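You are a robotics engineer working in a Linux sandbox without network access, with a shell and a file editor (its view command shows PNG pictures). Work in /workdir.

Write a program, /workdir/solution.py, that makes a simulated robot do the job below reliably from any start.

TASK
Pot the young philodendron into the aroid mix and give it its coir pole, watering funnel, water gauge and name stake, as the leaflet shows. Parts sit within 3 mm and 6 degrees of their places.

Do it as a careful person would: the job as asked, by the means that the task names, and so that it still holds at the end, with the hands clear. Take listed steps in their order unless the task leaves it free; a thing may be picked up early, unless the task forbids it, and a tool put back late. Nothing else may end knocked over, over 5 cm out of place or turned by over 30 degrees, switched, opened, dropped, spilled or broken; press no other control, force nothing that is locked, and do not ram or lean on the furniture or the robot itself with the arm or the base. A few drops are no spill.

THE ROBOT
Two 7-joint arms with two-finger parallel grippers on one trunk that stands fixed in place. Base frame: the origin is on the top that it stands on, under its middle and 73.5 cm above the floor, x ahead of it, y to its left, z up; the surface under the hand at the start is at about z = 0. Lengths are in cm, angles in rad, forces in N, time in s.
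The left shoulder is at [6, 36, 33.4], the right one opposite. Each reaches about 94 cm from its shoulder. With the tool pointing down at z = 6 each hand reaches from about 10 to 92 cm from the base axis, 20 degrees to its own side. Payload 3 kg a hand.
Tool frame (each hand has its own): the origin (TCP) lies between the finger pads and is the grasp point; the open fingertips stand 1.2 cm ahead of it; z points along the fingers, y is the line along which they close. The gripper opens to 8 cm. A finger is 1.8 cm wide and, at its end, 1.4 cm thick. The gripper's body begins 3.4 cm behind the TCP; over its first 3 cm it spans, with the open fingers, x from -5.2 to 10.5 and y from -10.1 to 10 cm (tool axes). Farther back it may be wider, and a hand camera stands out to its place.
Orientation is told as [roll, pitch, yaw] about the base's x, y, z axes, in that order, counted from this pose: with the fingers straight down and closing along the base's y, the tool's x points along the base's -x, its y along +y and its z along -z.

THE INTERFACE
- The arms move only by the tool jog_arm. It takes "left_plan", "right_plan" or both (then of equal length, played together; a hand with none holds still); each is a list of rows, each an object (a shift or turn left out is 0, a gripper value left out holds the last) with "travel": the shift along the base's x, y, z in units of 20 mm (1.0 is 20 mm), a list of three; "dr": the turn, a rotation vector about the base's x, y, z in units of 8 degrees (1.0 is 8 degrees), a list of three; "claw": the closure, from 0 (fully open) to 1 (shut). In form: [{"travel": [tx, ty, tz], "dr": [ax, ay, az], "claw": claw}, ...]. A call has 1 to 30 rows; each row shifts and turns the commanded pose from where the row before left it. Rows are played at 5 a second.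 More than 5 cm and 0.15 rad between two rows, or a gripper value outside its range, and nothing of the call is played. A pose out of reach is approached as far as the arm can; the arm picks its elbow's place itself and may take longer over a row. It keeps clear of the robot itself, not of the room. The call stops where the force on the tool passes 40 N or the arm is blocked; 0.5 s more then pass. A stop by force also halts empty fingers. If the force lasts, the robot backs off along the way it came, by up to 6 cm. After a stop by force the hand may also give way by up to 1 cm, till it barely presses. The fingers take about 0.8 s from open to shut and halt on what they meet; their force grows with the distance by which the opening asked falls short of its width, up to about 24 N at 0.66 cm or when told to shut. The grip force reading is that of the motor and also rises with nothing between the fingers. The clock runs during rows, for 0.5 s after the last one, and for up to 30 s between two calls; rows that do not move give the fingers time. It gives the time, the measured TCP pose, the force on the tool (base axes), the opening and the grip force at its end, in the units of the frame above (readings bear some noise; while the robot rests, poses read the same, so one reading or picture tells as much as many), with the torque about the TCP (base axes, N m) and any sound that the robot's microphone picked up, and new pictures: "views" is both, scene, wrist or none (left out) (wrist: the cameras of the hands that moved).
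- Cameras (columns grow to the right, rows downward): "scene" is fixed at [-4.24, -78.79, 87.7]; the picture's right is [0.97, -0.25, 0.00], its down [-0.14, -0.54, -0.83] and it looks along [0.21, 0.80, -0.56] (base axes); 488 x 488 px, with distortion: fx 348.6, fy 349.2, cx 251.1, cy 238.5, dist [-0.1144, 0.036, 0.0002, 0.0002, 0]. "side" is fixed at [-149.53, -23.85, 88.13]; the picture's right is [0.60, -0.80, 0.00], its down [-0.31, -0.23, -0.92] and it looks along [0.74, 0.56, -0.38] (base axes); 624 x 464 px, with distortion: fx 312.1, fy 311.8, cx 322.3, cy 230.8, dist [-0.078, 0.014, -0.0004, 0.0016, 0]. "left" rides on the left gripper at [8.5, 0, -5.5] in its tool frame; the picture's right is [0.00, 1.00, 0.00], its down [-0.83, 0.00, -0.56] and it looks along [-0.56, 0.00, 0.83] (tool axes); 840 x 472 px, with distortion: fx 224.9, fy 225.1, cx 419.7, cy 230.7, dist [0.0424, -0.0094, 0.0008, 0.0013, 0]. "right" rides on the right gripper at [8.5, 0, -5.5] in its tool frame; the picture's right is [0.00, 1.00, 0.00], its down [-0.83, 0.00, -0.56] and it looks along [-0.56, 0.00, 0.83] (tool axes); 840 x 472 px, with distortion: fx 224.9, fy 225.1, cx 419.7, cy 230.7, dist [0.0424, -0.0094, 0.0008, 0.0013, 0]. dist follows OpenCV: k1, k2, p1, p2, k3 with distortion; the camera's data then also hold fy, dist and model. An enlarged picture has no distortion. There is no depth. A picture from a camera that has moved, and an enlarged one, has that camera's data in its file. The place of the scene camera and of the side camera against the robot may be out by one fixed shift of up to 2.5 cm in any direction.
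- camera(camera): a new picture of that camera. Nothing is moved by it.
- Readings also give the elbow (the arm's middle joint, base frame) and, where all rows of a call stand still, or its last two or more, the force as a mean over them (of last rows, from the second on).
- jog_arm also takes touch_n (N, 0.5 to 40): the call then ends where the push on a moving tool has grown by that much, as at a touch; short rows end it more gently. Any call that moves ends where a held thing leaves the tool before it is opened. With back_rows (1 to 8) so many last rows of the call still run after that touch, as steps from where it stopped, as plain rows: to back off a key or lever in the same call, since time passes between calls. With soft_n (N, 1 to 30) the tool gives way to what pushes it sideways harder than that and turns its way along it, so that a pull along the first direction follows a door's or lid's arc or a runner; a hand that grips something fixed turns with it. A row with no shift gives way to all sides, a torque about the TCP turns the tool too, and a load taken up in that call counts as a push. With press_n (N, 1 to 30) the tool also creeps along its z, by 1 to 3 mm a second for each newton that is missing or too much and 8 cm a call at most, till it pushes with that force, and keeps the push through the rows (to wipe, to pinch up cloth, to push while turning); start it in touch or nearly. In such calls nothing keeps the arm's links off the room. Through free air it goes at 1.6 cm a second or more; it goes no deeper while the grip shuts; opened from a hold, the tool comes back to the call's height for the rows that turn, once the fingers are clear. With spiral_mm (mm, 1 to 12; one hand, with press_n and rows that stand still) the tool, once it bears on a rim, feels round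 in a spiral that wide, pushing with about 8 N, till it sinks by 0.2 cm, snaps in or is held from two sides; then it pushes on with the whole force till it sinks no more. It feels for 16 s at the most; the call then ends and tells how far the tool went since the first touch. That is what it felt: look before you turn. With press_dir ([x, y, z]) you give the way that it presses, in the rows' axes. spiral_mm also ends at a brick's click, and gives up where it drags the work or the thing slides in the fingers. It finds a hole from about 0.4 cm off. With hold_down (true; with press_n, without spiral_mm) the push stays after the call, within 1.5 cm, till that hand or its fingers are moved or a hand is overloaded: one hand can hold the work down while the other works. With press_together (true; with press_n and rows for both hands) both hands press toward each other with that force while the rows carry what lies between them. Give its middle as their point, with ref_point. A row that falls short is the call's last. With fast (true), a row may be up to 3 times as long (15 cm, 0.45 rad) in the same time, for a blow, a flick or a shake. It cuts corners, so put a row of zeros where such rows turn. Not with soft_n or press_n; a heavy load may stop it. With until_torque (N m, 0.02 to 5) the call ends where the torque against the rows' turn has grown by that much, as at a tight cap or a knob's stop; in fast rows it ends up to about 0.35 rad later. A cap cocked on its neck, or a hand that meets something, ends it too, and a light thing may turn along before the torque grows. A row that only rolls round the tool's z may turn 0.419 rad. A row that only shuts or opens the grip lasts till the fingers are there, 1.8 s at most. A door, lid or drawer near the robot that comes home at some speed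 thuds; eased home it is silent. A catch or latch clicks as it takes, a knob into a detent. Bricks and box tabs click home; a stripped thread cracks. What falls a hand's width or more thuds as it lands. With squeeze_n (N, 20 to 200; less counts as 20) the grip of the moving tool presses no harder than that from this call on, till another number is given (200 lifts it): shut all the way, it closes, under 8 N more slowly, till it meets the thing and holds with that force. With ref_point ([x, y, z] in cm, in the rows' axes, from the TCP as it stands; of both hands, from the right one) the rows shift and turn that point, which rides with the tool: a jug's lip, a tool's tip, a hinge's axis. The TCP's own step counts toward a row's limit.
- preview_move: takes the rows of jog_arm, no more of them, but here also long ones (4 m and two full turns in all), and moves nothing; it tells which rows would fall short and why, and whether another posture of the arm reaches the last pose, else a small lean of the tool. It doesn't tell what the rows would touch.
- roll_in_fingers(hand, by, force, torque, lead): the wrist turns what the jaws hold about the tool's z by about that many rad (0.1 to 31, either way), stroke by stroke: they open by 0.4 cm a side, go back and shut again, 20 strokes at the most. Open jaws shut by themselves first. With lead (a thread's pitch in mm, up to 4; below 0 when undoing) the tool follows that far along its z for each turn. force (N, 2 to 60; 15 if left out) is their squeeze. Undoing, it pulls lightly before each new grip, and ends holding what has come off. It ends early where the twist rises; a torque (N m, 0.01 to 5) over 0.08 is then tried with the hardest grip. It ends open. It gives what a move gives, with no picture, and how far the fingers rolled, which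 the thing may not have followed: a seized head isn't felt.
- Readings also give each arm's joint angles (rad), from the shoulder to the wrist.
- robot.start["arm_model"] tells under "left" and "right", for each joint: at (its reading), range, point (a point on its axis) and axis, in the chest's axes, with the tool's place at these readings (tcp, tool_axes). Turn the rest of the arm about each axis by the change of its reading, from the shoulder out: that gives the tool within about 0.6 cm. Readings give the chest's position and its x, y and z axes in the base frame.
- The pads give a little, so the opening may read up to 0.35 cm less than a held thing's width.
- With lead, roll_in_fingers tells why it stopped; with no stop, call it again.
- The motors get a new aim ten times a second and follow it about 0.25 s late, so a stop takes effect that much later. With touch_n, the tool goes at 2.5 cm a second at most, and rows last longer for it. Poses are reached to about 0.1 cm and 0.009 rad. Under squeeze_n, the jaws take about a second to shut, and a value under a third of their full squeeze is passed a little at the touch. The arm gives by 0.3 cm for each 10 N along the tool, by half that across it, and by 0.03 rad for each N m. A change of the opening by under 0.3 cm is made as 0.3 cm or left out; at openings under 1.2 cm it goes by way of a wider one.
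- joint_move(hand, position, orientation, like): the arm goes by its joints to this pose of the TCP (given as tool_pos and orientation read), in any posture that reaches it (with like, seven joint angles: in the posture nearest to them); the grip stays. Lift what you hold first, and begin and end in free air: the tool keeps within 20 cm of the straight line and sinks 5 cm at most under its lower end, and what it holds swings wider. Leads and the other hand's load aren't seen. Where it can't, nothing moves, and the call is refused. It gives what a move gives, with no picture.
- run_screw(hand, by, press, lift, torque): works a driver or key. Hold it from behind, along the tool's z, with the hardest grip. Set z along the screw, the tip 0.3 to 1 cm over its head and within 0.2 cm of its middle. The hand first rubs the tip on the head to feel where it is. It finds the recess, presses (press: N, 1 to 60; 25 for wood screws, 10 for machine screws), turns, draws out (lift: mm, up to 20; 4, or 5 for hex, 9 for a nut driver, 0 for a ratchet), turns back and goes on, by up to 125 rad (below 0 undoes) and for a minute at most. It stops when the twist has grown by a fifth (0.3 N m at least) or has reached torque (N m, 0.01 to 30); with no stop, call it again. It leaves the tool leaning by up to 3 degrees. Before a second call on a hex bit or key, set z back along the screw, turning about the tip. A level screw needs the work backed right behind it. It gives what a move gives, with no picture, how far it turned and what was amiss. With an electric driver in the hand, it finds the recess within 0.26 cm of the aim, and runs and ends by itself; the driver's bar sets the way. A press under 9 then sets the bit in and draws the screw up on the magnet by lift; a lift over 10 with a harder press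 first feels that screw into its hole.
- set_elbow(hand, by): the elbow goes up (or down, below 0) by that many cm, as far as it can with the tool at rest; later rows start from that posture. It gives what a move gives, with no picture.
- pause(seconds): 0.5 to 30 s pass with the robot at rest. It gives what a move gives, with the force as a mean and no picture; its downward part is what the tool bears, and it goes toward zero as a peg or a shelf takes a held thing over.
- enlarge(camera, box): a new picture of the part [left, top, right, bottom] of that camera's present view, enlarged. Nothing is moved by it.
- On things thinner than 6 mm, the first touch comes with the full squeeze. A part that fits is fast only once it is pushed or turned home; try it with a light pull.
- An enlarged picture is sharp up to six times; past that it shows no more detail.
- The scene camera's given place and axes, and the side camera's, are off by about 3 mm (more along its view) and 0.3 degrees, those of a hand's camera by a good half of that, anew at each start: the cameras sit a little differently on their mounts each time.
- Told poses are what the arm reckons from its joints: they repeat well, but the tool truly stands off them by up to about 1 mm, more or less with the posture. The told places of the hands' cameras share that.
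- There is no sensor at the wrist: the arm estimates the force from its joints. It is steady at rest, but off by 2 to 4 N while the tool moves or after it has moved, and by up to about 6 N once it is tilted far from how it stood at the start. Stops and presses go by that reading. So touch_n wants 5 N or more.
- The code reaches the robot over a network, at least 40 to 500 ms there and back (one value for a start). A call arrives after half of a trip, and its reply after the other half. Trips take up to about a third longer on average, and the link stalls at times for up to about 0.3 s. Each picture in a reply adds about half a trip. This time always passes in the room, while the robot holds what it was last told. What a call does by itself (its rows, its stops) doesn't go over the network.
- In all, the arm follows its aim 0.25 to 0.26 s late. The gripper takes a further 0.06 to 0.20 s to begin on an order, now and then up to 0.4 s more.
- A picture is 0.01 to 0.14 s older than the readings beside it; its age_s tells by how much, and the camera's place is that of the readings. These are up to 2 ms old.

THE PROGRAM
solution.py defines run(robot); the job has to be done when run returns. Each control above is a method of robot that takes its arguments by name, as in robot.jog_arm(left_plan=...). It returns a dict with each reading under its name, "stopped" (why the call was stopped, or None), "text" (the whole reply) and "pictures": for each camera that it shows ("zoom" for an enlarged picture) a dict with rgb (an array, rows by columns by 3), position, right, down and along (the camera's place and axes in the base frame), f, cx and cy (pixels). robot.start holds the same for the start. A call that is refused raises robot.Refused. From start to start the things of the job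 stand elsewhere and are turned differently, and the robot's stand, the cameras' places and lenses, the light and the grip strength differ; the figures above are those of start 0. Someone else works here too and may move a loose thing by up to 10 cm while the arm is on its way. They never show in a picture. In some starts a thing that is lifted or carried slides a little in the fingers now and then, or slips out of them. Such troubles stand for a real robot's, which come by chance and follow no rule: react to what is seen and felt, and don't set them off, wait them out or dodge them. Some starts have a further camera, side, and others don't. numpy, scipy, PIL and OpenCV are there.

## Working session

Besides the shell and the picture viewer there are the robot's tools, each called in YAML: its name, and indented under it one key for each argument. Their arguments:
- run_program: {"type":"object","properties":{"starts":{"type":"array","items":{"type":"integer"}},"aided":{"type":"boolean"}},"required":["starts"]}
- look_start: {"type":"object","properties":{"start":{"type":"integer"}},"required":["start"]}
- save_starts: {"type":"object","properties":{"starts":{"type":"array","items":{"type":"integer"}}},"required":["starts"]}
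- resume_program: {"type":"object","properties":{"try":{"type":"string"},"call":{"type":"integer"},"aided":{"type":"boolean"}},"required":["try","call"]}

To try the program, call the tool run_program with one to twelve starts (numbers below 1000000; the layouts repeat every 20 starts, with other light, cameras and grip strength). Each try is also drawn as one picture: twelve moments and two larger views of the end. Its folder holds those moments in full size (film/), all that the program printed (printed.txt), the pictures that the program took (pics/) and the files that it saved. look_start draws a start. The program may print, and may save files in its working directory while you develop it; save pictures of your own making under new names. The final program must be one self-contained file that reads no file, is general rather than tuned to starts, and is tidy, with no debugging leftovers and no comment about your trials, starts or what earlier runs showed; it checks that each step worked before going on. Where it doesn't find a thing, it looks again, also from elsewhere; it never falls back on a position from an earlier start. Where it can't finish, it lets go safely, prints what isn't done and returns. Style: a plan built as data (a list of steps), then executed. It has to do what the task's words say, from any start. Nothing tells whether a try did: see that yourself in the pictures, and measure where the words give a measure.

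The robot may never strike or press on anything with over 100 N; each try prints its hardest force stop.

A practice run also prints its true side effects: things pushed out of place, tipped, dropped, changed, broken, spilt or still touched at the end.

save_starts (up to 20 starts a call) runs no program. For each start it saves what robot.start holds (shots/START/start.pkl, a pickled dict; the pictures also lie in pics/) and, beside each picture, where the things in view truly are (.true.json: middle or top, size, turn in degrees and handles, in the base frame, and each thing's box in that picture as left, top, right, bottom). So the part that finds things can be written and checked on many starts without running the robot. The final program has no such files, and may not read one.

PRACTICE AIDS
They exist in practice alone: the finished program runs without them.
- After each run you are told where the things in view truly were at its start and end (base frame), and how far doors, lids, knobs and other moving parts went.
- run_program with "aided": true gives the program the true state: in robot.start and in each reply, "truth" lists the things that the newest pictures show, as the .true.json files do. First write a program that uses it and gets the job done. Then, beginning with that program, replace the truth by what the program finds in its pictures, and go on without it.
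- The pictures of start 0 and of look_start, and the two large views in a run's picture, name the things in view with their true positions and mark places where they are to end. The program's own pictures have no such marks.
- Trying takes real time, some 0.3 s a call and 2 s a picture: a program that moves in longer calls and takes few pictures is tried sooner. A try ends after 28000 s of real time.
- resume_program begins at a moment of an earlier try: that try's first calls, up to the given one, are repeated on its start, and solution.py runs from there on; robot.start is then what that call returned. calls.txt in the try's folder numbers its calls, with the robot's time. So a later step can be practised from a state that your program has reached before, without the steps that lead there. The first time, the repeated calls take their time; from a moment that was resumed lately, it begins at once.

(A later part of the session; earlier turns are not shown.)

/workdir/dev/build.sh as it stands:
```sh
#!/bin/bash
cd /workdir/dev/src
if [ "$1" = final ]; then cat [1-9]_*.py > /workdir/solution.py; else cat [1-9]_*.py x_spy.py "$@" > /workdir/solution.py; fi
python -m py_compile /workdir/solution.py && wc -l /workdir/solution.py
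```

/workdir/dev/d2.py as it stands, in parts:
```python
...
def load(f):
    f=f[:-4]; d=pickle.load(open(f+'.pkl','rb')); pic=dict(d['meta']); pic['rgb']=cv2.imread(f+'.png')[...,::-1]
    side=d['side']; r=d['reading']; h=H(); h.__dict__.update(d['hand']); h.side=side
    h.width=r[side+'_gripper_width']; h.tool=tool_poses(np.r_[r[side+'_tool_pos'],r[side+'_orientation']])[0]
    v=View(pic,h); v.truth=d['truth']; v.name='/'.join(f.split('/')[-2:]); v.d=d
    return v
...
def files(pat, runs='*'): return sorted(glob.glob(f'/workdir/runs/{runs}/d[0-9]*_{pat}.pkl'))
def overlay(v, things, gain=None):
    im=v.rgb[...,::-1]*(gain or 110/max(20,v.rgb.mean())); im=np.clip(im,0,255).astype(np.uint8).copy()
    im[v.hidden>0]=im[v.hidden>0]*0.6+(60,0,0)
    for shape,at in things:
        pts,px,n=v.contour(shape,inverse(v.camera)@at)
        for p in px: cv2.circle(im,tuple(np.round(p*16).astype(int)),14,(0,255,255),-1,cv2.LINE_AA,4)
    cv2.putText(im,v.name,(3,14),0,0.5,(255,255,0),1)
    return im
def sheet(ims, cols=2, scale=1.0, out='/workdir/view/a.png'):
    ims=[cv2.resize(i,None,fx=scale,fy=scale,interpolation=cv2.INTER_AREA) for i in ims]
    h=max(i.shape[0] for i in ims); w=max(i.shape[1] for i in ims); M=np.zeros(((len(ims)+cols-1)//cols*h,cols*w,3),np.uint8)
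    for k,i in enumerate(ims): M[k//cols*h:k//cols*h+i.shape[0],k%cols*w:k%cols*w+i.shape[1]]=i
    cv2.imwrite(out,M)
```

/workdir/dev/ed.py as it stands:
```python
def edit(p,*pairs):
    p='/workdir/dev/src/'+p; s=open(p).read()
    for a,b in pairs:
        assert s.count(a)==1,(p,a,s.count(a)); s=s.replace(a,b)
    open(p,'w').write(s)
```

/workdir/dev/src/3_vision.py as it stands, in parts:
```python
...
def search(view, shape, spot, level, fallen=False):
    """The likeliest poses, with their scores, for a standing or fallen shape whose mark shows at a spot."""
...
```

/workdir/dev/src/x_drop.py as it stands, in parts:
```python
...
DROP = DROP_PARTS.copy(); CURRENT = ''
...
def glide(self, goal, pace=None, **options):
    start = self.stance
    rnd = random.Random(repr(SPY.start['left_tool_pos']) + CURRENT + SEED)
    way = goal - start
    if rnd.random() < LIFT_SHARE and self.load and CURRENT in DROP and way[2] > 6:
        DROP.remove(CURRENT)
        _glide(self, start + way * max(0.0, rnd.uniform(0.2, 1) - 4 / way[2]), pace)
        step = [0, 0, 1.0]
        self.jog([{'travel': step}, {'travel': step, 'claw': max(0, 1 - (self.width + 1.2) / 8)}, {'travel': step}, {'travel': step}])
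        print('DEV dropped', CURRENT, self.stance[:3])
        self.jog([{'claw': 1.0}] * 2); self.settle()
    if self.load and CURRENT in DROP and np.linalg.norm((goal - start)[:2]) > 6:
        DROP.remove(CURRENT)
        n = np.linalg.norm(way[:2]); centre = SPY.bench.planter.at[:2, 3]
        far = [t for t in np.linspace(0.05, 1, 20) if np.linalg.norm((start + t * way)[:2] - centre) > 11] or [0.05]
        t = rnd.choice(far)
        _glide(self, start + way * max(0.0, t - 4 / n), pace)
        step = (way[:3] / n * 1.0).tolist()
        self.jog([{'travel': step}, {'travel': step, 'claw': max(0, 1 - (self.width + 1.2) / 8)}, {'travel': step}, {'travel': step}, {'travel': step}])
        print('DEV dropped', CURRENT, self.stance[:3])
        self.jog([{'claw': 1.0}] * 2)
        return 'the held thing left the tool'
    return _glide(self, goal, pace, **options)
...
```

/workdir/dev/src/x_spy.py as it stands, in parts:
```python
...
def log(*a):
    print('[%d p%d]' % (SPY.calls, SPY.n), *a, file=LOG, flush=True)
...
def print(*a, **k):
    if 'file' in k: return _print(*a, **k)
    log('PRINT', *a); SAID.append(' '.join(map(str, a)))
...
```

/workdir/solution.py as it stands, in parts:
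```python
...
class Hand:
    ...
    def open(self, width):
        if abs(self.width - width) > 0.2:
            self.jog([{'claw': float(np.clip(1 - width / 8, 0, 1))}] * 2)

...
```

run_program:
  starts: [212,213,214,215,216,217,218,219,220,221,222,223]

```text
start 212: the program ran to its end; ended at 637 s after 383 calls; force stops 0; side effects: none; picture: runs/037_start212/film.png
truly, at the start (base frame, cm): young philodendron middle [26.1, 20.7, 8.5], turned 109.0 degrees; coir pole section middle [44.9, -10.6, 5.4], turned -158.0 degrees; coir pole section middle [23.4, -20.6, 5.4], turned -179.0 degrees; coir pole section middle [25.6, -10.4, 5.4], turned 54.0 degrees; watering funnel middle [41.1, -27.9, 3.3], turned -16.0 degrees; water gauge middle [43.4, 41.0, 4.8], turned 4.0 degrees; bamboo name stake middle [38.1, 33.5, 4.9], turned -90.0 degrees; leaflet middle [60.7, 3.8, 13.3], turned -91.0 degrees; glazed planter middle [30.0, 3.5, 6.4], turned -90.0 degrees
truly, at the end (base frame, cm): young philodendron middle [25.0, 3.8, 14.1], turned -90.0 degrees; coir pole section middle [33.4, 3.5, 14.4], turned 156.0 degrees; coir pole section middle [33.4, 3.5, 28.4], turned 179.0 degrees; coir pole section middle [33.4, 3.5, 21.4], turned 55.0 degrees; watering funnel middle [33.4, 3.6, 33.3], turned -16.0 degrees; water gauge middle [31.5, -1.3, 10.6], turned 5.0 degrees; bamboo name stake middle [31.2, 8.2, 10.1], turned -90.0 degrees
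third pole section: it has slid to the fingertips
All parts are in their places.

start 213: the program ran to its end; ended at 581 s after 412 calls; force stops 0; side effects: none; picture: runs/037_start213/film.png
truly, at the start (base frame, cm): young philodendron middle [34.6, 18.6, 8.5], turned 175.0 degrees; coir pole section middle [48.3, -6.3, 5.4], turned -107.0 degrees; coir pole section middle [47.0, -24.8, 5.4], turned -174.0 degrees; coir pole section middle [47.6, -15.2, 5.4], turned 171.0 degrees; watering funnel middle [50.8, -32.0, 3.3], turned -14.0 degrees; water gauge middle [34.4, 34.2, 4.8], turned -16.0 degrees; bamboo name stake middle [43.1, 28.5, 4.9], turned -90.0 degrees; leaflet middle [66.0, -6.5, 13.3], turned -90.0 degrees
truly, at the end (base frame, cm): young philodendron middle [30.1, -1.2, 14.1], turned -91.0 degrees; coir pole section middle [38.4, -1.5, 21.4], turned -107.0 degrees; coir pole section middle [38.4, -1.5, 14.4], turned -174.0 degrees; coir pole section middle [38.4, -1.4, 28.4], turned 172.0 degrees; watering funnel middle [38.4, -1.4, 33.3], turned -14.0 degrees; water gauge middle [36.5, -6.3, 10.6], turned -10.0 degrees; bamboo name stake middle [36.2, 3.2, 10.1], turned -90.0 degrees
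water gauge: it is not in the fingers
All parts are in their places.

start 214: the program ran to its end; ended at 445 s after 330 calls; force stops 0; side effects: none; picture: runs/037_start214/film.png
truly, at the start (base frame, cm): young philodendron middle [32.7, 16.3, 8.5], turned 103.0 degrees; coir pole section middle [28.9, -23.5, 5.4], turned -90.0 degrees; coir pole section middle [49.5, -30.6, 5.4], turned -14.0 degrees; coir pole section middle [46.2, -20.0, 5.4], turned 72.0 degrees; watering funnel middle [37.7, -31.2, 3.3], turned -24.0 degrees; water gauge middle [33.3, 30.9, 4.8], turned 32.0 degrees; bamboo name stake middle [43.1, 23.5, 4.9], turned -90.0 degrees; leaflet middle [64.1, -4.9, 13.3], turned -90.0 degrees; glazed planter middle [35.0, -6.5, 6.4], turned -90.0 degrees; work board middle [36.2, -6.5, 1.8], turned -90.0 degrees
truly, at the end (base frame, cm): young philodendron middle [30.1, -6.2, 14.1], turned -90.0 degrees; coir pole section middle [38.4, -6.6, 28.4], turned -90.0 degrees; coir pole section middle [38.4, -6.6, 21.4], turned -14.0 degrees; coir pole section middle [38.4, -6.5, 14.4], turned 117.0 degrees; watering funnel middle [38.5, -6.6, 33.3], turned -23.0 degrees; water gauge middle [36.6, -11.3, 10.6], turned 33.0 degrees; bamboo name stake middle [36.2, -1.8, 10.1], turned -90.0 degrees
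All parts are in their places.

start 215: the program ran to its end; ended at 477 s after 347 calls; force stops 0; side effects: none; picture: runs/037_start215/film.png
truly, at the start (base frame, cm): young philodendron middle [42.2, 24.6, 8.5], turned -101.0 degrees; coir pole section middle [27.6, -16.7, 5.4], turned 103.0 degrees; coir pole section middle [25.7, -31.3, 5.4], turned 108.0 degrees; coir pole section middle [45.2, -13.4, 5.4], turned -171.0 degrees; watering funnel middle [38.5, -34.0, 3.3], turned 119.0 degrees; bamboo name stake middle [38.1, 33.5, 4.9], turned -90.0 degrees; leaflet middle [60.8, -0.3, 13.3], turned -88.0 degrees
truly, at the end (base frame, cm): young philodendron middle [25.1, 3.7, 14.1], turned -88.0 degrees; coir pole section middle [33.4, 3.6, 21.4], turned 104.0 degrees; coir pole section middle [33.4, 3.6, 28.4], turned 107.0 degrees; coir pole section middle [33.4, 3.5, 14.4], turned -171.0 degrees; watering funnel middle [33.5, 3.6, 33.3], turned 120.0 degrees; water gauge middle [31.5, -1.3, 10.6], turned 35.0 degrees; bamboo name stake middle [31.1, 8.2, 10.1], turned -90.0 degrees
philodendron: it is no longer where it was
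All parts are in their places.

start 216: the program ran to its end; ended at 565 s after 400 calls; force stops 0; side effects: none; picture: runs/037_start216/film.png
truly, at the start (base frame, cm): young philodendron middle [40.6, 27.4, 8.5], turned -56.0 degrees; coir pole section middle [50.0, -4.3, 5.4], turned -23.0 degrees; coir pole section middle [31.9, -23.4, 5.4], turned 69.0 degrees; coir pole section middle [33.0, -10.9, 5.4], turned 81.0 degrees; watering funnel middle [39.7, -21.1, 3.3], turned 29.0 degrees; water gauge middle [51.4, 42.2, 4.8], turned 62.0 degrees; bamboo name stake middle [43.1, 38.5, 4.9], turned -90.0 degrees; leaflet middle [66.6, 8.0, 13.3], turned -90.0 degrees; glazed planter middle [35.0, 8.5, 6.4], turned -90.0 degrees; work board middle [36.2, 8.5, 1.8], turned -90.0 degrees
truly, at the end (base frame, cm): young philodendron middle [30.1, 8.8, 14.1], turned -91.0 degrees; coir pole section middle [38.4, 8.6, 28.4], turned -23.0 degrees; coir pole section middle [38.4, 8.6, 21.4], turned 69.0 degrees; coir pole section middle [38.4, 8.6, 14.4], turned 51.0 degrees; watering funnel middle [38.4, 8.6, 33.3], turned 29.0 degrees; water gauge middle [36.5, 3.7, 10.6], turned 66.0 degrees; bamboo name stake middle [36.1, 13.3, 10.1], turned -90.0 degrees
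water gauge: it is not in the fingers
All parts are in their places.

start 217: the program ran to its end; ended at 553 s after 392 calls; force stops 0; side effects: none; picture: runs/037_start217/film.png
truly, at the start (base frame, cm): young philodendron middle [34.7, 17.8, 8.5], turned 15.0 degrees; coir pole section middle [45.7, -15.4, 5.4], turned -42.0 degrees; coir pole section middle [32.7, -29.6, 5.4], turned 159.0 degrees; coir pole section middle [45.2, 13.2, 5.4], turned -97.0 degrees; watering funnel middle [47.3, -28.2, 3.3], turned 142.0 degrees; water gauge middle [34.9, 28.4, 4.8], turned 116.0 degrees; bamboo name stake middle [43.1, 28.5, 4.9], turned -90.0 degrees; leaflet middle [65.0, -1.7, 13.3], turned -91.0 degrees; glazed planter middle [35.0, -1.5, 6.4], turned -90.0 degrees; work board middle [36.2, -1.5, 1.8], turned -90.0 degrees
truly, at the end (base frame, cm): young philodendron middle [30.0, -1.2, 14.1], turned -91.0 degrees; coir pole section middle [38.4, -1.5, 14.4], turned -42.0 degrees; coir pole section middle [38.4, -1.5, 21.4], turned 158.0 degrees; coir pole section middle [38.5, -1.6, 28.4], turned -97.0 degrees; watering funnel middle [38.5, -1.5, 33.3], turned 141.0 degrees; water gauge middle [36.5, -6.3, 10.6], turned 116.0 degrees; bamboo name stake middle [36.2, 3.2, 10.1], turned -90.0 degrees
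second pole section: it is not in the fingers
All parts are in their places.

start 218: the program ran to its end; ended at 596 s after 342 calls; force stops 0; side effects: none; picture: runs/037_start218/film.png
truly, at the start (base frame, cm): young philodendron middle [24.8, 21.0, 8.5], turned -50.0 degrees; coir pole section middle [28.6, -10.1, 5.4], turned -101.0 degrees; coir pole section middle [36.7, -33.8, 5.4], turned -118.0 degrees; coir pole section middle [45.9, -9.8, 5.4], turned 100.0 degrees; watering funnel middle [34.2, -19.5, 3.3], turned 35.0 degrees; water gauge middle [38.2, 38.2, 4.8], turned -79.0 degrees; bamboo name stake middle [38.1, 33.5, 4.9], turned -90.0 degrees; leaflet middle [60.2, 0.4, 13.3], turned -88.0 degrees; glazed planter middle [30.0, 3.5, 6.4], turned -90.0 degrees; work board middle [31.2, 3.5, 1.8], turned -90.0 degrees
truly, at the end (base frame, cm): young philodendron middle [25.0, 3.8, 14.1], turned -90.0 degrees; coir pole section middle [33.4, 3.4, 21.4], turned -101.0 degrees; coir pole section middle [33.4, 3.4, 28.4], turned -118.0 degrees; coir pole section middle [33.4, 3.5, 14.4], turned 115.0 degrees; watering funnel middle [33.5, 3.4, 33.3], turned 35.0 degrees; water gauge middle [31.5, -1.3, 10.6], turned -169.0 degrees; bamboo name stake middle [31.2, 8.2, 10.1], turned -91.0 degrees
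All parts are in their places.

start 219: the program ran to its end; ended at 532 s after 330 calls; force stops 0; side effects: none; picture: runs/037_start219/film.png
truly, at the start (base frame, cm): young philodendron middle [47.2, 14.2, 8.5], turned -175.0 degrees; coir pole section middle [48.2, -9.3, 5.4], turned -93.0 degrees; coir pole section middle [50.3, -27.2, 5.4], turned -98.0 degrees; coir pole section middle [44.5, -16.2, 5.4], turned 135.0 degrees; watering funnel middle [34.6, -31.1, 3.3], turned -52.0 degrees; water gauge middle [36.8, 36.4, 4.8], turned 119.0 degrees; bamboo name stake middle [43.1, 28.5, 4.9], turned -90.0 degrees; leaflet middle [65.1, -2.7, 13.3], turned -92.0 degrees; glazed planter middle [35.0, -1.5, 6.4], turned -90.0 degrees; work board middle [36.2, -1.5, 1.8], turned -90.0 degrees
truly, at the end (base frame, cm): young philodendron middle [30.1, -1.2, 14.1], turned -90.0 degrees; coir pole section middle [38.4, -1.5, 14.4], turned -92.0 degrees; coir pole section middle [38.5, -1.5, 28.4], turned -97.0 degrees; coir pole section middle [38.4, -1.5, 21.4], turned 136.0 degrees; watering funnel middle [38.5, -1.4, 33.3], turned -52.0 degrees; water gauge middle [36.5, -6.3, 10.6], turned 120.0 degrees; bamboo name stake middle [36.2, 3.2, 10.1], turned -90.0 degrees
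All parts are in their places.

start 220: the program ran to its end; ended at 448 s after 330 calls; force stops 0; side effects: none; picture: runs/037_start220/film.png
truly, at the start (base frame, cm): young philodendron middle [38.5, 20.4, 8.5], turned 165.0 degrees; coir pole section middle [36.5, -17.2, 5.4], turned 131.0 degrees; coir pole section middle [48.5, -24.5, 5.4], turned 71.0 degrees; coir pole section middle [49.0, -4.8, 5.4], turned -92.0 degrees; watering funnel middle [38.8, -30.0, 3.3], turned -170.0 degrees; water gauge middle [48.5, 39.6, 4.8], turned -157.0 degrees; bamboo name stake middle [43.1, 33.5, 4.9], turned -90.0 degrees; leaflet middle [66.2, 7.3, 13.3], turned -91.0 degrees; glazed planter middle [35.0, 3.5, 6.4], turned -90.0 degrees
truly, at the end (base frame, cm): young philodendron middle [30.0, 3.8, 14.1], turned -92.0 degrees; coir pole section middle [38.4, 3.5, 21.4], turned 131.0 degrees; coir pole section middle [38.4, 3.5, 28.4], turned 71.0 degrees; coir pole section middle [38.4, 3.5, 14.4], turned -92.0 degrees; watering funnel middle [38.5, 3.5, 33.3], turned -169.0 degrees; water gauge middle [36.5, -1.3, 10.6], turned -157.0 degrees; bamboo name stake middle [36.1, 8.2, 10.1], turned -90.0 degrees
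All parts are in their places.

start 221: the program ran to its end; ended at 447 s after 332 calls; force stops 0; side effects: none; picture: runs/037_start221/film.png
truly, at the start (base frame, cm): young philodendron middle [31.9, 11.8, 8.5], turned 131.0 degrees; coir pole section middle [50.7, -14.9, 5.4], turned 141.0 degrees; coir pole section middle [48.8, -35.4, 5.4], turned 96.0 degrees; coir pole section middle [47.9, -27.5, 5.4], turned -80.0 degrees; watering funnel middle [29.8, -46.4, 3.3], turned -129.0 degrees; water gauge middle [42.0, 25.0, 4.8], turned -133.0 degrees; bamboo name stake middle [43.1, 18.5, 4.9], turned -90.0 degrees; leaflet middle [65.6, -12.7, 13.3], turned -88.0 degrees; glazed planter middle [35.0, -11.5, 6.4], turned -90.0 degrees; work board middle [36.2, -11.5, 1.8], turned -90.0 degrees
truly, at the end (base frame, cm): young philodendron middle [30.0, -11.2, 14.1], turned -92.0 degrees; coir pole section middle [38.4, -11.5, 14.4], turned 141.0 degrees; coir pole section middle [38.4, -11.5, 28.4], turned 97.0 degrees; coir pole section middle [38.4, -11.5, 21.4], turned -80.0 degrees; watering funnel middle [38.5, -11.5, 33.3], turned -129.0 degrees; water gauge middle [36.5, -16.3, 10.6], turned 151.0 degrees; bamboo name stake middle [36.1, -6.8, 10.1], turned -90.0 degrees
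All parts are in their places.

start 222: the program ran to its end; ended at 468 s after 326 calls; force stops 0; side effects: none; picture: runs/037_start222/film.png
truly, at the start (base frame, cm): young philodendron middle [32.2, 15.8, 8.5], turned 23.0 degrees; coir pole section middle [41.5, -15.9, 5.4], turned 136.0 degrees; coir pole section middle [40.3, -39.2, 5.4], turned 17.0 degrees; coir pole section middle [48.6, -7.5, 5.4], turned -130.0 degrees; watering funnel middle [38.2, -28.6, 3.3], turned -143.0 degrees; water gauge middle [46.6, 23.4, 4.8], turned 75.0 degrees; bamboo name stake middle [43.1, 28.5, 4.9], turned -90.0 degrees; leaflet middle [66.2, -6.4, 13.3], turned -89.0 degrees; glazed planter middle [35.0, -1.5, 6.4], turned -90.0 degrees; work board middle [36.2, -1.5, 1.8], turned -90.0 degrees
truly, at the end (base frame, cm): young philodendron middle [30.0, -1.2, 14.1], turned -90.0 degrees; coir pole section middle [38.4, -1.5, 21.4], turned 136.0 degrees; coir pole section middle [38.4, -1.5, 28.4], turned 17.0 degrees; coir pole section middle [38.4, -1.5, 14.4], turned -130.0 degrees; watering funnel middle [38.4, -1.5, 33.3], turned -143.0 degrees; water gauge middle [36.6, -6.3, 10.6], turned 90.0 degrees; bamboo name stake middle [36.1, 3.2, 10.1], turned -90.0 degrees
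All parts are in their places.

start 223: the program ran to its end; ended at 503 s after 331 calls; force stops 0; side effects: none; picture: runs/037_start223/film.png
truly, at the start (base frame, cm): young philodendron middle [35.5, 21.1, 8.5], turned -88.0 degrees; coir pole section middle [34.0, -11.8, 5.4], turned -117.0 degrees; coir pole section middle [25.3, -29.7, 5.4], turned -21.0 degrees; coir pole section middle [44.8, -15.1, 5.4], turned -92.0 degrees; watering funnel middle [41.1, -28.1, 3.3], turned -152.0 degrees; water gauge middle [46.7, 17.0, 4.8], turned -168.0 degrees; bamboo name stake middle [38.1, 33.5, 4.9], turned -90.0 degrees; leaflet middle [60.1, 13.0, 13.3], turned -89.0 degrees; glazed planter middle [29.9, 3.5, 6.4], turned -90.0 degrees
truly, at the end (base frame, cm): young philodendron middle [25.0, 3.8, 14.1], turned -90.0 degrees; coir pole section middle [33.4, 3.4, 14.4], turned -132.0 degrees; coir pole section middle [33.4, 3.4, 28.4], turned -21.0 degrees; coir pole section middle [33.4, 3.5, 21.4], turned -92.0 degrees; watering funnel middle [33.4, 3.4, 33.3], turned -152.0 degrees; water gauge middle [31.6, -1.3, 10.6], turned -168.0 degrees; bamboo name stake middle [31.2, 8.2, 10.1], turned -90.0 degrees
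All parts are in their places.
```

```bash
cd /workdir; cp solution.py dev/final_v37.py; ls runs/037_start212 | head -12; cat > dev/src/x_cfg.py <<'E'

DROP_PARTS = ['water gauge'] * 2 + ['first pole section', 'second pole section', 'third pole section'] + ['funnel'] * 2
SKIP = []
SEED = 'd'
LIFT_SHARE = 0.7
E
python - <<'E'
exec(open('dev/ed.py').read())
edit('x_drop.py',("CURRENT + SEED)","CURRENT + SEED + str(len(DROP)))"))
E
dev/build.sh x_cfg.py x_drop.py; cat > dev/F <<'E'
#!/bin/bash
# dev/F run pattern n : condensed story from the first line that matches
grep "PRINT\|GRASP\|SHOVE\|limit at" /workdir/runs/$1/log.txt | awk -v a="$2" '$0~a{on=1} on{print} /HOPELESS/&&on{exit}' | grep -v "GRASP .* None\|no hand can" | cut -c1-160 | head -${3:-12}
E
chmod +x dev/F
```

```text
calls.txt
film
film.png
pics
printed.txt
solution.py
1886 /workdir/solution.py
```

run_program:
  starts: [2,5,6,8,9,10,11,14,16,17,18,19]
  aided: true

```text
start 2: the program ran to its end; ended at 917 s after 535 calls; force stops 0; side effects: none; picture: runs/038_start2/film.png
truly, at the start (base frame, cm): young philodendron middle [32.2, 15.8, 8.5], turned 23.0 degrees; coir pole section middle [41.5, -15.9, 5.4], turned 136.0 degrees; coir pole section middle [40.3, -39.2, 5.4], turned 17.0 degrees; coir pole section middle [48.6, -7.5, 5.4], turned -130.0 degrees; watering funnel middle [38.2, -28.6, 3.3], turned -143.0 degrees; water gauge middle [46.6, 23.4, 4.8], turned 75.0 degrees; bamboo name stake middle [43.1, 28.5, 4.9], turned -90.0 degrees; leaflet middle [66.2, -6.4, 13.3], turned -89.0 degrees; glazed planter middle [35.0, -1.5, 6.4], turned -90.0 degrees; work board middle [36.2, -1.5, 1.8], turned -90.0 degrees
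truly, at the end (base frame, cm): young philodendron middle [30.0, -1.2, 14.1], turned -91.0 degrees; coir pole section middle [38.4, -1.5, 21.4], turned 136.0 degrees; coir pole section middle [38.4, -1.5, 28.4], turned 17.0 degrees; coir pole section middle [38.4, -1.5, 14.4], turned -130.0 degrees; watering funnel middle [38.4, -1.5, 33.3], turned -143.0 degrees; water gauge middle [41.3, 7.8, 4.8], turned 77.0 degrees; bamboo name stake middle [36.1, 3.2, 10.1], turned -90.0 degrees
14 troubles; All parts are in their places. calls 535 t 916.5 cpu 74

start 5: the program ran to its end; ended at 763 s after 554 calls; force stops 0; side effects: none; picture: runs/038_start5/film.png
truly, at the start (base frame, cm): young philodendron middle [30.6, 25.5, 8.5], turned 103.0 degrees; coir pole section middle [31.7, -11.1, 5.4], turned -11.0 degrees; coir pole section middle [26.1, -33.3, 5.4], turned -114.0 degrees; coir pole section middle [45.7, 5.4, 5.4], turned 119.0 degrees; watering funnel middle [40.1, -20.5, 3.3], turned 174.0 degrees; water gauge middle [30.9, 36.7, 4.8], turned -40.0 degrees; bamboo name stake middle [38.1, 33.5, 4.9], turned -90.0 degrees; leaflet middle [61.0, 6.4, 13.3], turned -90.0 degrees; glazed planter middle [29.9, 3.5, 6.4], turned -90.0 degrees; work board middle [31.2, 3.5, 1.8], turned -90.0 degrees
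truly, at the end (base frame, cm): young philodendron middle [25.1, 3.9, 14.1], turned -93.0 degrees; coir pole section middle [33.4, 3.6, 21.4], turned -11.0 degrees; coir pole section middle [33.4, 3.6, 28.4], turned -116.0 degrees; coir pole section middle [33.4, 3.5, 14.4], turned 118.0 degrees; watering funnel middle [33.5, 3.6, 33.3], turned 170.0 degrees; water gauge middle [31.6, -1.3, 10.6], turned -132.0 degrees; bamboo name stake middle [31.1, 8.2, 10.1], turned -90.0 degrees
14 troubles; All parts are in their places. calls 554 t 762.5 cpu 73

start 6: the program ran to its end; ended at 935 s after 669 calls; force stops 0; side effects: none; picture: runs/038_start6/film.png
truly, at the start (base frame, cm): young philodendron middle [31.6, 25.4, 8.5], turned -109.0 degrees; coir pole section middle [37.6, -15.0, 5.4], turned -110.0 degrees; coir pole section middle [31.7, -27.0, 5.4], turned -177.0 degrees; coir pole section middle [49.6, -15.5, 5.4], turned -43.0 degrees; watering funnel middle [42.7, -29.3, 3.3], turned -134.0 degrees; water gauge middle [36.8, 36.7, 4.8], turned 123.0 degrees; bamboo name stake middle [43.1, 33.5, 4.9], turned -90.0 degrees; leaflet middle [65.7, 3.4, 13.3], turned -93.0 degrees; glazed planter middle [35.0, 3.5, 6.4], turned -90.0 degrees; work board middle [36.2, 3.5, 1.8], turned -90.0 degrees
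truly, at the end (base frame, cm): young philodendron middle [30.0, 3.8, 14.1], turned -91.0 degrees; coir pole section middle [38.4, 3.5, 14.4], turned -156.0 degrees; coir pole section middle [38.5, 3.5, 28.4], turned -176.0 degrees; coir pole section middle [38.4, 3.5, 21.4], turned -42.0 degrees; watering funnel middle [38.5, 3.5, 33.3], turned 117.0 degrees; water gauge middle [36.5, -1.3, 10.6], turned 123.0 degrees; bamboo name stake middle [36.1, 8.2, 10.1], turned -90.0 degrees
15 troubles; All parts are in their places. calls 669 t 935.1 cpu 88

start 8: the program ran to its end; ended at 847 s after 528 calls; force stops 0; side effects: none; picture: runs/038_start8/film.png
truly, at the start (base frame, cm): young philodendron middle [46.7, 13.1, 8.5], turned 135.0 degrees; coir pole section middle [48.6, -10.5, 5.4], turned -28.0 degrees; coir pole section middle [35.4, -37.3, 5.4], turned -72.0 degrees; coir pole section middle [48.5, -2.1, 5.4], turned 75.0 degrees; watering funnel middle [48.2, -38.5, 3.3], turned -20.0 degrees; water gauge middle [40.7, 29.7, 4.8], turned 95.0 degrees; bamboo name stake middle [43.1, 23.5, 4.9], turned -90.0 degrees; leaflet middle [66.5, -2.8, 13.3], turned -91.0 degrees; glazed planter middle [35.0, -6.5, 6.4], turned -90.0 degrees; work board middle [36.2, -6.5, 1.8], turned -90.0 degrees
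truly, at the end (base frame, cm): young philodendron middle [30.0, -6.2, 14.1], turned -91.0 degrees; coir pole section middle [38.4, -6.4, 21.4], turned -29.0 degrees; coir pole section middle [38.4, -6.4, 28.4], turned -72.0 degrees; coir pole section middle [38.4, -6.5, 14.4], turned 44.0 degrees; watering funnel middle [38.4, -6.4, 33.3], turned -30.0 degrees; water gauge middle [36.5, -11.3, 10.6], turned -11.0 degrees; bamboo name stake middle [36.2, -1.8, 10.1], turned -90.0 degrees
13 troubles; All parts are in their places. calls 528 t 847.0 cpu 73

start 9: the program ran to its end; ended at 1388 s after 806 calls; force stops 0; side effects: none; picture: runs/038_start9/film.png
truly, at the start (base frame, cm): young philodendron middle [37.1, 20.0, 8.5], turned 17.0 degrees; coir pole section middle [41.0, -13.0, 5.4], turned -29.0 degrees; coir pole section middle [42.6, -21.8, 5.4], turned 113.0 degrees; coir pole section middle [31.3, -11.6, 5.4], turned 88.0 degrees; watering funnel middle [35.5, -29.8, 3.3], turned -153.0 degrees; water gauge middle [34.2, 31.9, 4.8], turned -112.0 degrees; bamboo name stake middle [38.1, 33.5, 4.9], turned -90.0 degrees; leaflet middle [60.8, 5.6, 13.3], turned -89.0 degrees; glazed planter middle [30.0, 3.5, 6.4], turned -90.0 degrees; work board middle [31.2, 3.5, 1.8], turned -90.0 degrees
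truly, at the end (base frame, cm): young philodendron middle [25.0, 3.8, 14.1], turned -91.0 degrees; coir pole section middle [33.4, 3.5, 14.4], turned -119.0 degrees; coir pole section middle [33.4, 3.4, 21.4], turned 123.0 degrees; coir pole section middle [33.4, 3.4, 28.4], turned 91.0 degrees; watering funnel middle [33.5, 3.4, 33.3], turned -72.0 degrees; water gauge middle [31.5, -1.3, 10.6], turned -158.0 degrees; bamboo name stake middle [34.1, 14.2, 4.5], turned 82.0 degrees
19 troubles; Not fitted: name stake. calls 806 t 1387.8 cpu 143

start 10: the program ran to its end; ended at 969 s after 674 calls; force stops 0; side effects: none; picture: runs/038_start10/film.png
truly, at the start (base frame, cm): young philodendron middle [28.3, 23.6, 8.5], turned -112.0 degrees; coir pole section middle [24.8, -10.2, 5.4], turned -109.0 degrees; coir pole section middle [43.6, -29.9, 5.4], turned -166.0 degrees; coir pole section middle [39.8, -11.7, 5.4], turned -18.0 degrees; watering funnel middle [34.9, -28.2, 3.3], turned -38.0 degrees; water gauge middle [42.6, 28.7, 4.8], turned 75.0 degrees; bamboo name stake middle [38.1, 33.5, 4.9], turned -90.0 degrees; leaflet middle [60.4, 1.8, 13.3], turned -89.0 degrees; glazed planter middle [30.0, 3.5, 6.4], turned -90.0 degrees; work board middle [31.2, 3.5, 1.8], turned -90.0 degrees
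truly, at the end (base frame, cm): young philodendron middle [25.1, 3.8, 14.1], turned -90.0 degrees; coir pole section middle [33.4, 3.5, 28.4], turned -109.0 degrees; coir pole section middle [33.3, 3.5, 21.4], turned -167.0 degrees; coir pole section middle [33.4, 3.5, 14.4], turned 12.0 degrees; watering funnel middle [33.4, 3.5, 33.3], turned -35.0 degrees; water gauge middle [31.6, -1.3, 10.6], turned 62.0 degrees; bamboo name stake middle [31.2, 8.2, 10.1], turned -91.0 degrees
14 troubles; All parts are in their places. calls 674 t 969.0 cpu 85

start 11: the program ran to its end; ended at 930 s after 630 calls; force stops 0; side effects: none; picture: runs/038_start11/film.png
truly, at the start (base frame, cm): young philodendron middle [29.8, 24.9, 8.5], turned -175.0 degrees; coir pole section middle [27.6, -13.7, 5.4], turned 46.0 degrees; coir pole section middle [29.5, -32.3, 5.4], turned 14.0 degrees; coir pole section middle [44.5, 3.5, 5.4], turned -105.0 degrees; watering funnel middle [47.3, -21.9, 3.3], turned 170.0 degrees; water gauge middle [41.0, 39.6, 4.8], turned -73.0 degrees; bamboo name stake middle [38.1, 33.5, 4.9], turned -90.0 degrees; leaflet middle [60.3, 8.8, 13.3], turned -91.0 degrees; glazed planter middle [29.9, 3.5, 6.4], turned -90.0 degrees; work board middle [31.2, 3.5, 1.8], turned -90.0 degrees
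truly, at the end (base frame, cm): young philodendron middle [25.0, 3.8, 14.1], turned -92.0 degrees; coir pole section middle [33.4, 3.5, 21.4], turned 46.0 degrees; coir pole section middle [33.4, 3.5, 28.4], turned 14.0 degrees; coir pole section middle [33.4, 3.5, 14.4], turned -104.0 degrees; watering funnel middle [33.4, 3.5, 33.3], turned 155.0 degrees; water gauge middle [31.6, -1.3, 10.6], turned -103.0 degrees; bamboo name stake middle [31.1, 8.3, 10.1], turned -90.0 degrees
13 troubles; All parts are in their places. calls 630 t 929.6 cpu 84

start 14: the program ran to its end; ended at 919 s after 558 calls; force stops 0; side effects: none; picture: runs/038_start14/film.png
truly, at the start (base frame, cm): young philodendron middle [32.7, 16.3, 8.5], turned 103.0 degrees; coir pole section middle [28.9, -23.5, 5.4], turned -90.0 degrees; coir pole section middle [49.5, -30.6, 5.4], turned -14.0 degrees; coir pole section middle [46.2, -20.0, 5.4], turned 72.0 degrees; watering funnel middle [37.7, -31.2, 3.3], turned -24.0 degrees; bamboo name stake middle [43.1, 23.5, 4.9], turned -90.0 degrees; leaflet middle [64.1, -4.9, 13.3], turned -90.0 degrees; glazed planter middle [35.0, -6.5, 6.4], turned -90.0 degrees; work board middle [36.2, -6.5, 1.8], turned -90.0 degrees
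truly, at the end (base frame, cm): young philodendron middle [30.0, -6.2, 14.1], turned -91.0 degrees; coir pole section middle [38.4, -6.6, 28.4], turned -92.0 degrees; coir pole section middle [38.4, -6.6, 21.4], turned -13.0 degrees; coir pole section middle [38.4, -6.5, 14.4], turned 55.0 degrees; watering funnel middle [38.4, -6.6, 33.3], turned -13.0 degrees; water gauge middle [36.6, -11.3, 10.6], turned 31.0 degrees; bamboo name stake middle [36.1, -1.8, 10.1], turned -90.0 degrees
15 troubles; All parts are in their places. calls 558 t 918.6 cpu 82

start 16: the program ran to its end; ended at 991 s after 568 calls; force stops 0; side effects: none; picture: runs/038_start16/film.png
truly, at the start (base frame, cm): young philodendron middle [40.6, 27.4, 8.5], turned -56.0 degrees; coir pole section middle [50.0, -4.3, 5.4], turned -23.0 degrees; coir pole section middle [31.9, -23.4, 5.4], turned 69.0 degrees; coir pole section middle [33.0, -10.9, 5.4], turned 81.0 degrees; watering funnel middle [39.7, -21.1, 3.3], turned 29.0 degrees; water gauge middle [51.4, 42.2, 4.8], turned 62.0 degrees; bamboo name stake middle [43.1, 38.5, 4.9], turned -90.0 degrees; glazed planter middle [35.0, 8.5, 6.4], turned -90.0 degrees; leaflet middle [66.6, 8.0, 13.3], turned -90.0 degrees; work board middle [36.2, 8.5, 1.8], turned -90.0 degrees
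truly, at the end (base frame, cm): young philodendron middle [30.1, 8.8, 14.1], turned -91.0 degrees; coir pole section middle [38.4, 8.5, 14.4], turned -24.0 degrees; coir pole section middle [38.4, 8.6, 28.4], turned 69.0 degrees; coir pole section middle [38.4, 8.6, 21.4], turned 71.0 degrees; watering funnel middle [38.4, 8.7, 33.3], turned 29.0 degrees; water gauge middle [36.5, 3.7, 10.6], turned 62.0 degrees; bamboo name stake middle [36.1, 13.2, 10.1], turned -90.0 degrees
15 troubles; All parts are in their places. calls 568 t 990.6 cpu 81

start 17: the program ran to its end; ended at 879 s after 578 calls; force stops 0; side effects: none; picture: runs/038_start17/film.png
truly, at the start (base frame, cm): young philodendron middle [34.7, 17.8, 8.5], turned 15.0 degrees; coir pole section middle [45.7, -15.4, 5.4], turned -42.0 degrees; coir pole section middle [32.7, -29.6, 5.4], turned 159.0 degrees; coir pole section middle [45.2, 13.2, 5.4], turned -97.0 degrees; watering funnel middle [47.3, -28.2, 3.3], turned 142.0 degrees; water gauge middle [34.9, 28.4, 4.8], turned 116.0 degrees; bamboo name stake middle [43.1, 28.5, 4.9], turned -90.0 degrees; leaflet middle [65.0, -1.7, 13.3], turned -91.0 degrees
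truly, at the end (base frame, cm): young philodendron middle [30.0, -1.2, 14.1], turned -89.0 degrees; coir pole section middle [38.4, -1.5, 14.4], turned -43.0 degrees; coir pole section middle [38.4, -1.5, 21.4], turned 158.0 degrees; coir pole section middle [38.5, -1.6, 28.4], turned -98.0 degrees; watering funnel middle [38.5, -1.6, 33.3], turned 138.0 degrees; water gauge middle [36.5, -6.3, 10.6], turned 106.0 degrees; bamboo name stake middle [36.2, 3.2, 10.1], turned -90.0 degrees
14 troubles; All parts are in their places. calls 578 t 879.1 cpu 83

start 18: the program ran to its end; ended at 972 s after 665 calls; force stops 0; side effects: none; picture: runs/038_start18/film.png
truly, at the start (base frame, cm): young philodendron middle [24.8, 21.0, 8.5], turned -50.0 degrees; coir pole section middle [28.6, -10.1, 5.4], turned -101.0 degrees; coir pole section middle [36.7, -33.8, 5.4], turned -118.0 degrees; coir pole section middle [45.9, -9.8, 5.4], turned 100.0 degrees; watering funnel middle [34.2, -19.5, 3.3], turned 35.0 degrees; water gauge middle [38.2, 38.2, 4.8], turned -79.0 degrees; bamboo name stake middle [38.1, 33.5, 4.9], turned -90.0 degrees; leaflet middle [60.2, 0.4, 13.3], turned -88.0 degrees; glazed planter middle [30.0, 3.5, 6.4], turned -90.0 degrees
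truly, at the end (base frame, cm): young philodendron middle [25.0, 3.7, 14.1], turned -89.0 degrees; coir pole section middle [33.3, 3.5, 28.4], turned -102.0 degrees; coir pole section middle [33.3, 3.4, 21.4], turned -118.0 degrees; coir pole section middle [33.3, 3.5, 14.4], turned 99.0 degrees; watering funnel middle [33.3, 3.5, 33.3], turned 38.0 degrees; water gauge middle [31.5, -1.3, 10.6], turned -154.0 degrees; bamboo name stake middle [31.1, 8.2, 10.1], turned -90.0 degrees
14 troubles; All parts are in their places. calls 665 t 972.0 cpu 83

start 19: the program ran to its end; ended at 732 s after 535 calls; force stops 0; side effects: none; picture: runs/038_start19/film.png
truly, at the start (base frame, cm): young philodendron middle [47.2, 14.2, 8.5], turned -175.0 degrees; coir pole section middle [48.2, -9.3, 5.4], turned -93.0 degrees; coir pole section middle [50.3, -27.2, 5.4], turned -98.0 degrees; coir pole section middle [44.5, -16.2, 5.4], turned 135.0 degrees; watering funnel middle [34.6, -31.1, 3.3], turned -52.0 degrees; water gauge middle [36.8, 36.4, 4.8], turned 119.0 degrees; bamboo name stake middle [43.1, 28.5, 4.9], turned -90.0 degrees; leaflet middle [65.1, -2.7, 13.3], turned -92.0 degrees; glazed planter middle [35.0, -1.5, 6.4], turned -90.0 degrees; work board middle [36.2, -1.5, 1.8], turned -90.0 degrees
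truly, at the end (base frame, cm): young philodendron middle [30.1, -1.2, 14.1], turned -89.0 degrees; coir pole section middle [38.4, -1.5, 14.4], turned -93.0 degrees; coir pole section middle [55.1, -29.2, 2.5], turned -127.0 degrees; coir pole section middle [38.4, -1.5, 21.4], turned 136.0 degrees; watering funnel middle [34.6, -31.1, 3.3], turned -52.0 degrees; water gauge middle [36.5, -6.3, 10.6], turned 99.0 degrees; bamboo name stake middle [36.1, 3.2, 10.1], turned -90.0 degrees
12 troubles; Not fitted: third pole section, funnel. calls 535 t 732.1 cpu 82
```

```bash
cd /workdir; echo == 2; dev/F 038_start2 "GRASP.*gauge" 7; grep "SIGHT gauge\|confirm water gauge" runs/038_start2/log.txt | tail -12 | cut -c1-140; echo == 9; dev/F 038_start9 "GRASP.*gauge" 14; echo == 19; dev/F 038_start19 "DEV dropped third" 5
```

```text
== 2
[62 p11] GRASP 2s left gauge tilt 0 at [46.53 23.35  4.64] grip 0 [47. 23.  7.] [  0.  20. -15.] -> planter0 [37. -6. 13.] [ 0. 20. -0.]
[85 p15] PRINT DEV dropped water gauge [41.62  8.81 22.  ]
[86 p15] PRINT water gauge: it is not in the fingers
[116 p19] GRASP 2s left gauge tilt 0 at [43.63 15.18  4.64] grip 0 [44. 15.  7.] [ 0. 20.  0.] -> planter0 [37. -6. 13.] [ 0. 20. -0.]
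[139 p23] PRINT DEV dropped water gauge [39.35  1.95 22.05]
[140 p23] PRINT water gauge: it is not in the fingers
[165 p26] GRASP 0s left stake tilt 0 at [42.9  28.4   4.84] grip 0 [43. 29.  7.] [ 0. 55. 90.] -> planter0 [36.  4. 13.] [-0. 55. 90.]
[127 p21]     confirm water gauge 0.67 [43.75 15.25  0.85] tilt 0
[127 p21]     confirm water gauge 0.67 [43.75 15.25  0.85] tilt 0
[127 p21] SIGHT gauge True [43.75 15.25  0.85] err [-0.05  0.05 -0.05] tilt 0.0/0 
[130 p22]     confirm water gauge 0.72 [43.76 15.24  0.84] tilt 0
[130 p22]     confirm water gauge 0.72 [43.76 15.24  0.84] tilt 0
[130 p22] SIGHT gauge True [43.76 15.24  0.84] err [-0.04  0.04 -0.06] tilt 0.0/0 
[148 p24]     confirm water gauge 0.10 [36.47 -6.43  6.71] tilt 0
[148 p24]     confirm water gauge 0.10 [36.47 -6.43  6.71] tilt 0
[148 p24] SIGHT gauge False [36.47 -6.39  6.71] err [ -4.73 -14.19   5.81] tilt 0.0/0 misfit 0.00
[157 p25]     confirm water gauge 0.18 [36.5  -6.35  6.69] tilt 0
[157 p25]     confirm water gauge 0.18 [36.5  -6.35  6.69] tilt 0
[157 p25] SIGHT gauge True [36.5  -6.35  6.69] err [ -4.7  -14.15   5.79] tilt 0.1/0 misfit 0.12
== 9
[62 p11] GRASP 2s left gauge tilt 0 at [34.08 31.91  4.64] grip 0 [34. 32.  7.] [ 0. 20.  0.] -> planter0 [32. -1. 13.] [ 0. 20. -0.]
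[85 p15] PRINT DEV dropped water gauge [32.9  15.91 22.12]
[86 p15] PRINT water gauge: it is not in the fingers
[94 p16] GRASP 2s left gauge tilt 0 at [33.3  21.72  4.64] grip 0 [33. 22.  7.] [ -0.  20. -60.] -> planter0 [32. -1. 13.] [ 0. 20. -0.]
[117 p20] PRINT DEV dropped water gauge [32.6  11.76 22.09]
[118 p20] PRINT water gauge: it is not in the fingers
[126 p21] GRASP 2s left gauge tilt 0 at [33.12 17.85  4.64] grip 0 [33. 18.  7.] [ 0. 20. 45.] -> planter0 [32. -1. 13.] [ 0. 20. -0.]
[169 p29] GRASP 0s left stake tilt 0 at [37.94 33.49  4.84] grip 0 [38. 34.  7.] [ 0. 50. 90.] -> planter0 [31.  9. 13.] [-0. 50. 90.]
[191 p33] PRINT name stake: it is not in the fingers
[238 p39] GRASP 1s left stake tilt 90 at [34.67 12.27  1.1 ] grip 2 [34. 15.  2.] [  0.  50. 112.] -> holder0 [39. 34.  7.] [  -0.  -40. -178.]
[247 p40] PRINT name stake: it is no longer where it was
[325 p47] PRINT HOPELESS name stake no name stake was found
== 19
```

```bash
cd /workdir; dev/L 038_start9 176 192 170 | grep -v confirm | head -20; dev/F 038_start19 "DEV dropped second" 6;  python - <<'E'
import glob,re,collections,numpy as np
# confirm values for verification of seated parts (true ones)
vals=collections.defaultdict(list)
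for f in sorted(glob.glob('runs/03[2-8]_*/log.txt')):
    best=0; review=False
    for l in open(f):
        if 'REVIEW' in l: review=True
        if 'GRASP' in l: review=False
        m=re.search(r'confirm .*? (\d\.\d\d) \[',l)
        if m: best=max(best,float(m.group(1))); continue
        m=re.search(r'SIGHT (\w+) (\w+) \[.*?\] (?:err \[(.*?)\]|no truth).*misfit',l)
        if m:
            e=np.linalg.norm([float(x) for x in m.group(3).split()]) if m.group(3) else -1
            vals[m.group(1),'review' if review else 'near','there' if 0<=e<1 else 'absent' if e>1 else 'unk'].append(best)
        best=0
for k in sorted(vals): v=np.array(vals[k]); print(k,len(v),np.percentile(v,[0,2,10,50,90,100]).round(2))
E
```

```text
[177 p30] SIGHT holder True [37.93 33.48  0.87]  
[178 p30] jog l 6 [37.88 36.27  9.42] [-0.3 50.  90. ] w 2.4 F [0.6, -0.9, 1.4] 
[180 p31] SIGHT holder True [37.94 33.45  0.85]  
[181 p31] jog l 6 [37.93 33.91  7.5 ] [ 0.2 49.9 90. ] w 2.4 F [0.2, 0.9, 0.5] 
[183 p32] SIGHT holder True [37.95 33.46  0.84]  
[184 p32] jog l 1 [37.93 33.93  7.38] [-0.5 50.  89.8] w 2.4 F [0.0, 0.0, 0.3] 
[185 p32] jog l 4 [37.95 33.92  7.39] [-0.4 50.  89.8] w 0.42 F [0.0, -0.3, 0.6] 
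[186 p32] jog l 6 [37.93 33.92 10.92] [-0.4 50.  89.8] w 0.42 F [1.7, 0.7, -0.3] 
[188 p33]     held fit 0.65 foot [-0.32  0.    0.27] swing 0.0 before err [-0.06 -0.06  0.52] tilt 0.1/1 yaw -90.1/-90.0
[188 p33] HELD slid 0.41 err [-0.06 -0.06  0.1 ] tilt 0.1/1 yaw -90.1/-90.0
[190 p33] jog l 7 [37.92 33.91 20.74] [-0.4 50.  89.8] w 0.42 F [1.8, 0.7, -1.0] 
[191 p33] jog l 14 [33.8  18.42 20.8 ] [-0.3 49.8 89.9] w 0.0 F [1.5, 0.7, -0.1] stopped in row 9 (left hand): the held thing left the tool; the commanded p
[191 p33]    >> heard: thud
[191 p33] PRINT name stake: it is not in the fingers
[192 p33] jog l 2 [33.79 18.41 20.78] [-0.3 49.8 89.9] w 1.61 F [1.5, 0.5, 0.0] 
[361 p62] PRINT DEV dropped second pole section [ 44.5  -16.2   31.95]
[362 p62] PRINT second pole section: it is not in the fingers
[369 p63] GRASP 1s right pole tilt 0 at [ 50.31 -27.26   5.32] grip 0 [ 50. -27.   7.] [ 0. 10.  0.] -> pole0 [38. -1. 23.] [ 0. 10.  0.]
[390 p67] PRINT second pole section: it is not in the fingers
[398 p68] GRASP 2s right pole tilt 0 at [ 44.8  -16.21   5.32] grip 0 [ 45. -16.   7.] [ -0.  10. -15.] -> pole0 [38. -1. 23.] [  0.  10. -15.]
[441 p76] GRASP 1s right pole tilt 0 at [ 50.51 -26.54   5.32] grip 0 [ 51. -27.   7.] [-0. 10. -0.] -> pole0 [38. -2. 30.] [ 0. 10.  0.]
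('funnel', 'near', 'there') 51 [0.65 0.7  0.72 0.78 0.81 0.82]
('funnel', 'review', 'absent') 12 [0.01 0.01 0.01 0.01 0.02 0.02]
('funnel', 'review', 'there') 24 [0.72 0.72 0.73 0.77 0.79 0.8 ]
('gauge', 'near', 'there') 51 [0.48 0.53 0.61 0.65 0.72 0.75]
('gauge', 'review', 'absent') 8 [0.1  0.1  0.1  0.11 0.17 0.18]
('gauge', 'review', 'there') 24 [0.39 0.39 0.4  0.46 0.5  0.52]
('philodendron', 'near', 'there') 51 [0.39 0.39 0.4  0.42 0.45 0.46]
('philodendron', 'review', 'absent') 36 [0.04 0.04 0.04 0.05 0.06 0.08]
('philodendron', 'review', 'there') 24 [0.34 0.34 0.35 0.4  0.44 0.44]
('pole', 'near', 'there') 314 [0.3  0.38 0.41 0.47 0.53 0.6 ]
('pole', 'review', 'absent') 90 [0.   0.   0.   0.   0.02 0.07]
('stake', 'near', 'there') 50 [0.44 0.48 0.61 0.67 0.72 0.76]
('stake', 'review', 'absent') 35 [0.   0.   0.   0.   0.04 0.06]
('stake', 'review', 'there') 30 [0.   0.   0.   0.46 0.62 0.65]
```

```bash
cd /workdir; dev/L 038_start19 441 535 150 | grep -v "confirm\|jog" | grep -v "^ *\(block\|holder\|funnel\)" | head -24; python - <<'E'
exec(open('dev/d2.py').read())
ims=[]
def add(run,ns):
    for n in ns:
        f=glob.glob(f'runs/{run}/d{n:03d}_*.pkl')[0]; v=load(f); ims.append(overlay(v,[]))
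add('038_start9',[34,39,40]); fs=files('*','038_start19'); add('038_start19',[len(fs)-7,len(fs)-6,len(fs)-4])
sheet(ims,3,0.6)
print([t for t in load(files('*','038_start9')[39]).truth if 'stake' in t['name']])
print([t for t in load(fs[-7]).truth if 'pole' in t['name']])
E
```

```text
[441 p76] stock 0.8s 
[441 p76] GRASP 1s right pole tilt 0 at [ 50.51 -26.54   5.32] grip 0 [ 51. -27.   7.] [-0. 10. -0.] -> pole0 [38. -2. 30.] [ 0. 10.  0.]
[449 p77] SIGHT pole True [ 50.51 -26.54   0.89] err [ 0.01 -0.04 -0.01] tilt 0.0/0 
[452 p78] SIGHT pole True [ 50.53 -26.56   0.88] err [ 0.03 -0.06 -0.02] tilt 0.0/0 
[455 p79] SIGHT pole True [ 50.51 -26.53   0.89] err [ 0.01 -0.03 -0.01] tilt 0.0/0 
[460 p80]     held fit 0.59 foot [-0.05  0.    0.02] swing 0.2 before err [-0.01 -0.08 -0.03] tilt 0.0/0
[460 p80] HELD slid 0.00 err [-0.01 -0.08 -0.03] tilt 0.0/0
[462 p80]    >> heard: thud
[462 p80] PRINT third pole section: it is not in the fingers
[470 p81] stock 1.4s 
[480 p82] stock 1.0s 
[488 p83] stock 1.1s 
[497 p84] stock 1.2s 
[506 p85] stock 1.4s 
[515 p86] stock 1.0s 
[524 p87] stock 1.4s 
[532 p88] stock 1.2s 
[532 p88] PRINT HOPELESS third pole section no pole section was found
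[532 p88] PRINT HOPELESS funnel the third pole section is not in its place
[535 p88] PRINT Not fitted: third pole section, funnel.
[{'name': 'bamboo name stake', 'centre': [34.1, 14.2, 4.5], 'size': [3.6, 0.4, 7.1], 'yaw': 82.0, 'tilt': 180, 'foot_top_z': [0.9, 8.0]}]
[{'name': 'coir pole section', 'centre': [38.4, -1.5, 14.4], 'size': [4.2, 4.2, 9.0], 'yaw': -93.0, 'tilt': 0, 'foot_top_z': [9.9, 18.9]}, {'name': 'coir pole section', 'centre': [55.1, -29.2, 2.5], 'size': [4.2, 4.2, 9.0], 'yaw': -127.0, 'tilt': 99, 'foot_top_z': [-0.9, 5.8]}, {'name': 'coir pole section', 'centre': [38.4, -1.5, 21.4], 'size': [4.2, 4.2, 9.0], 'yaw': 136.0, 'tilt': 0, 'foot_top_z': [16.9, 25.9]}]
```

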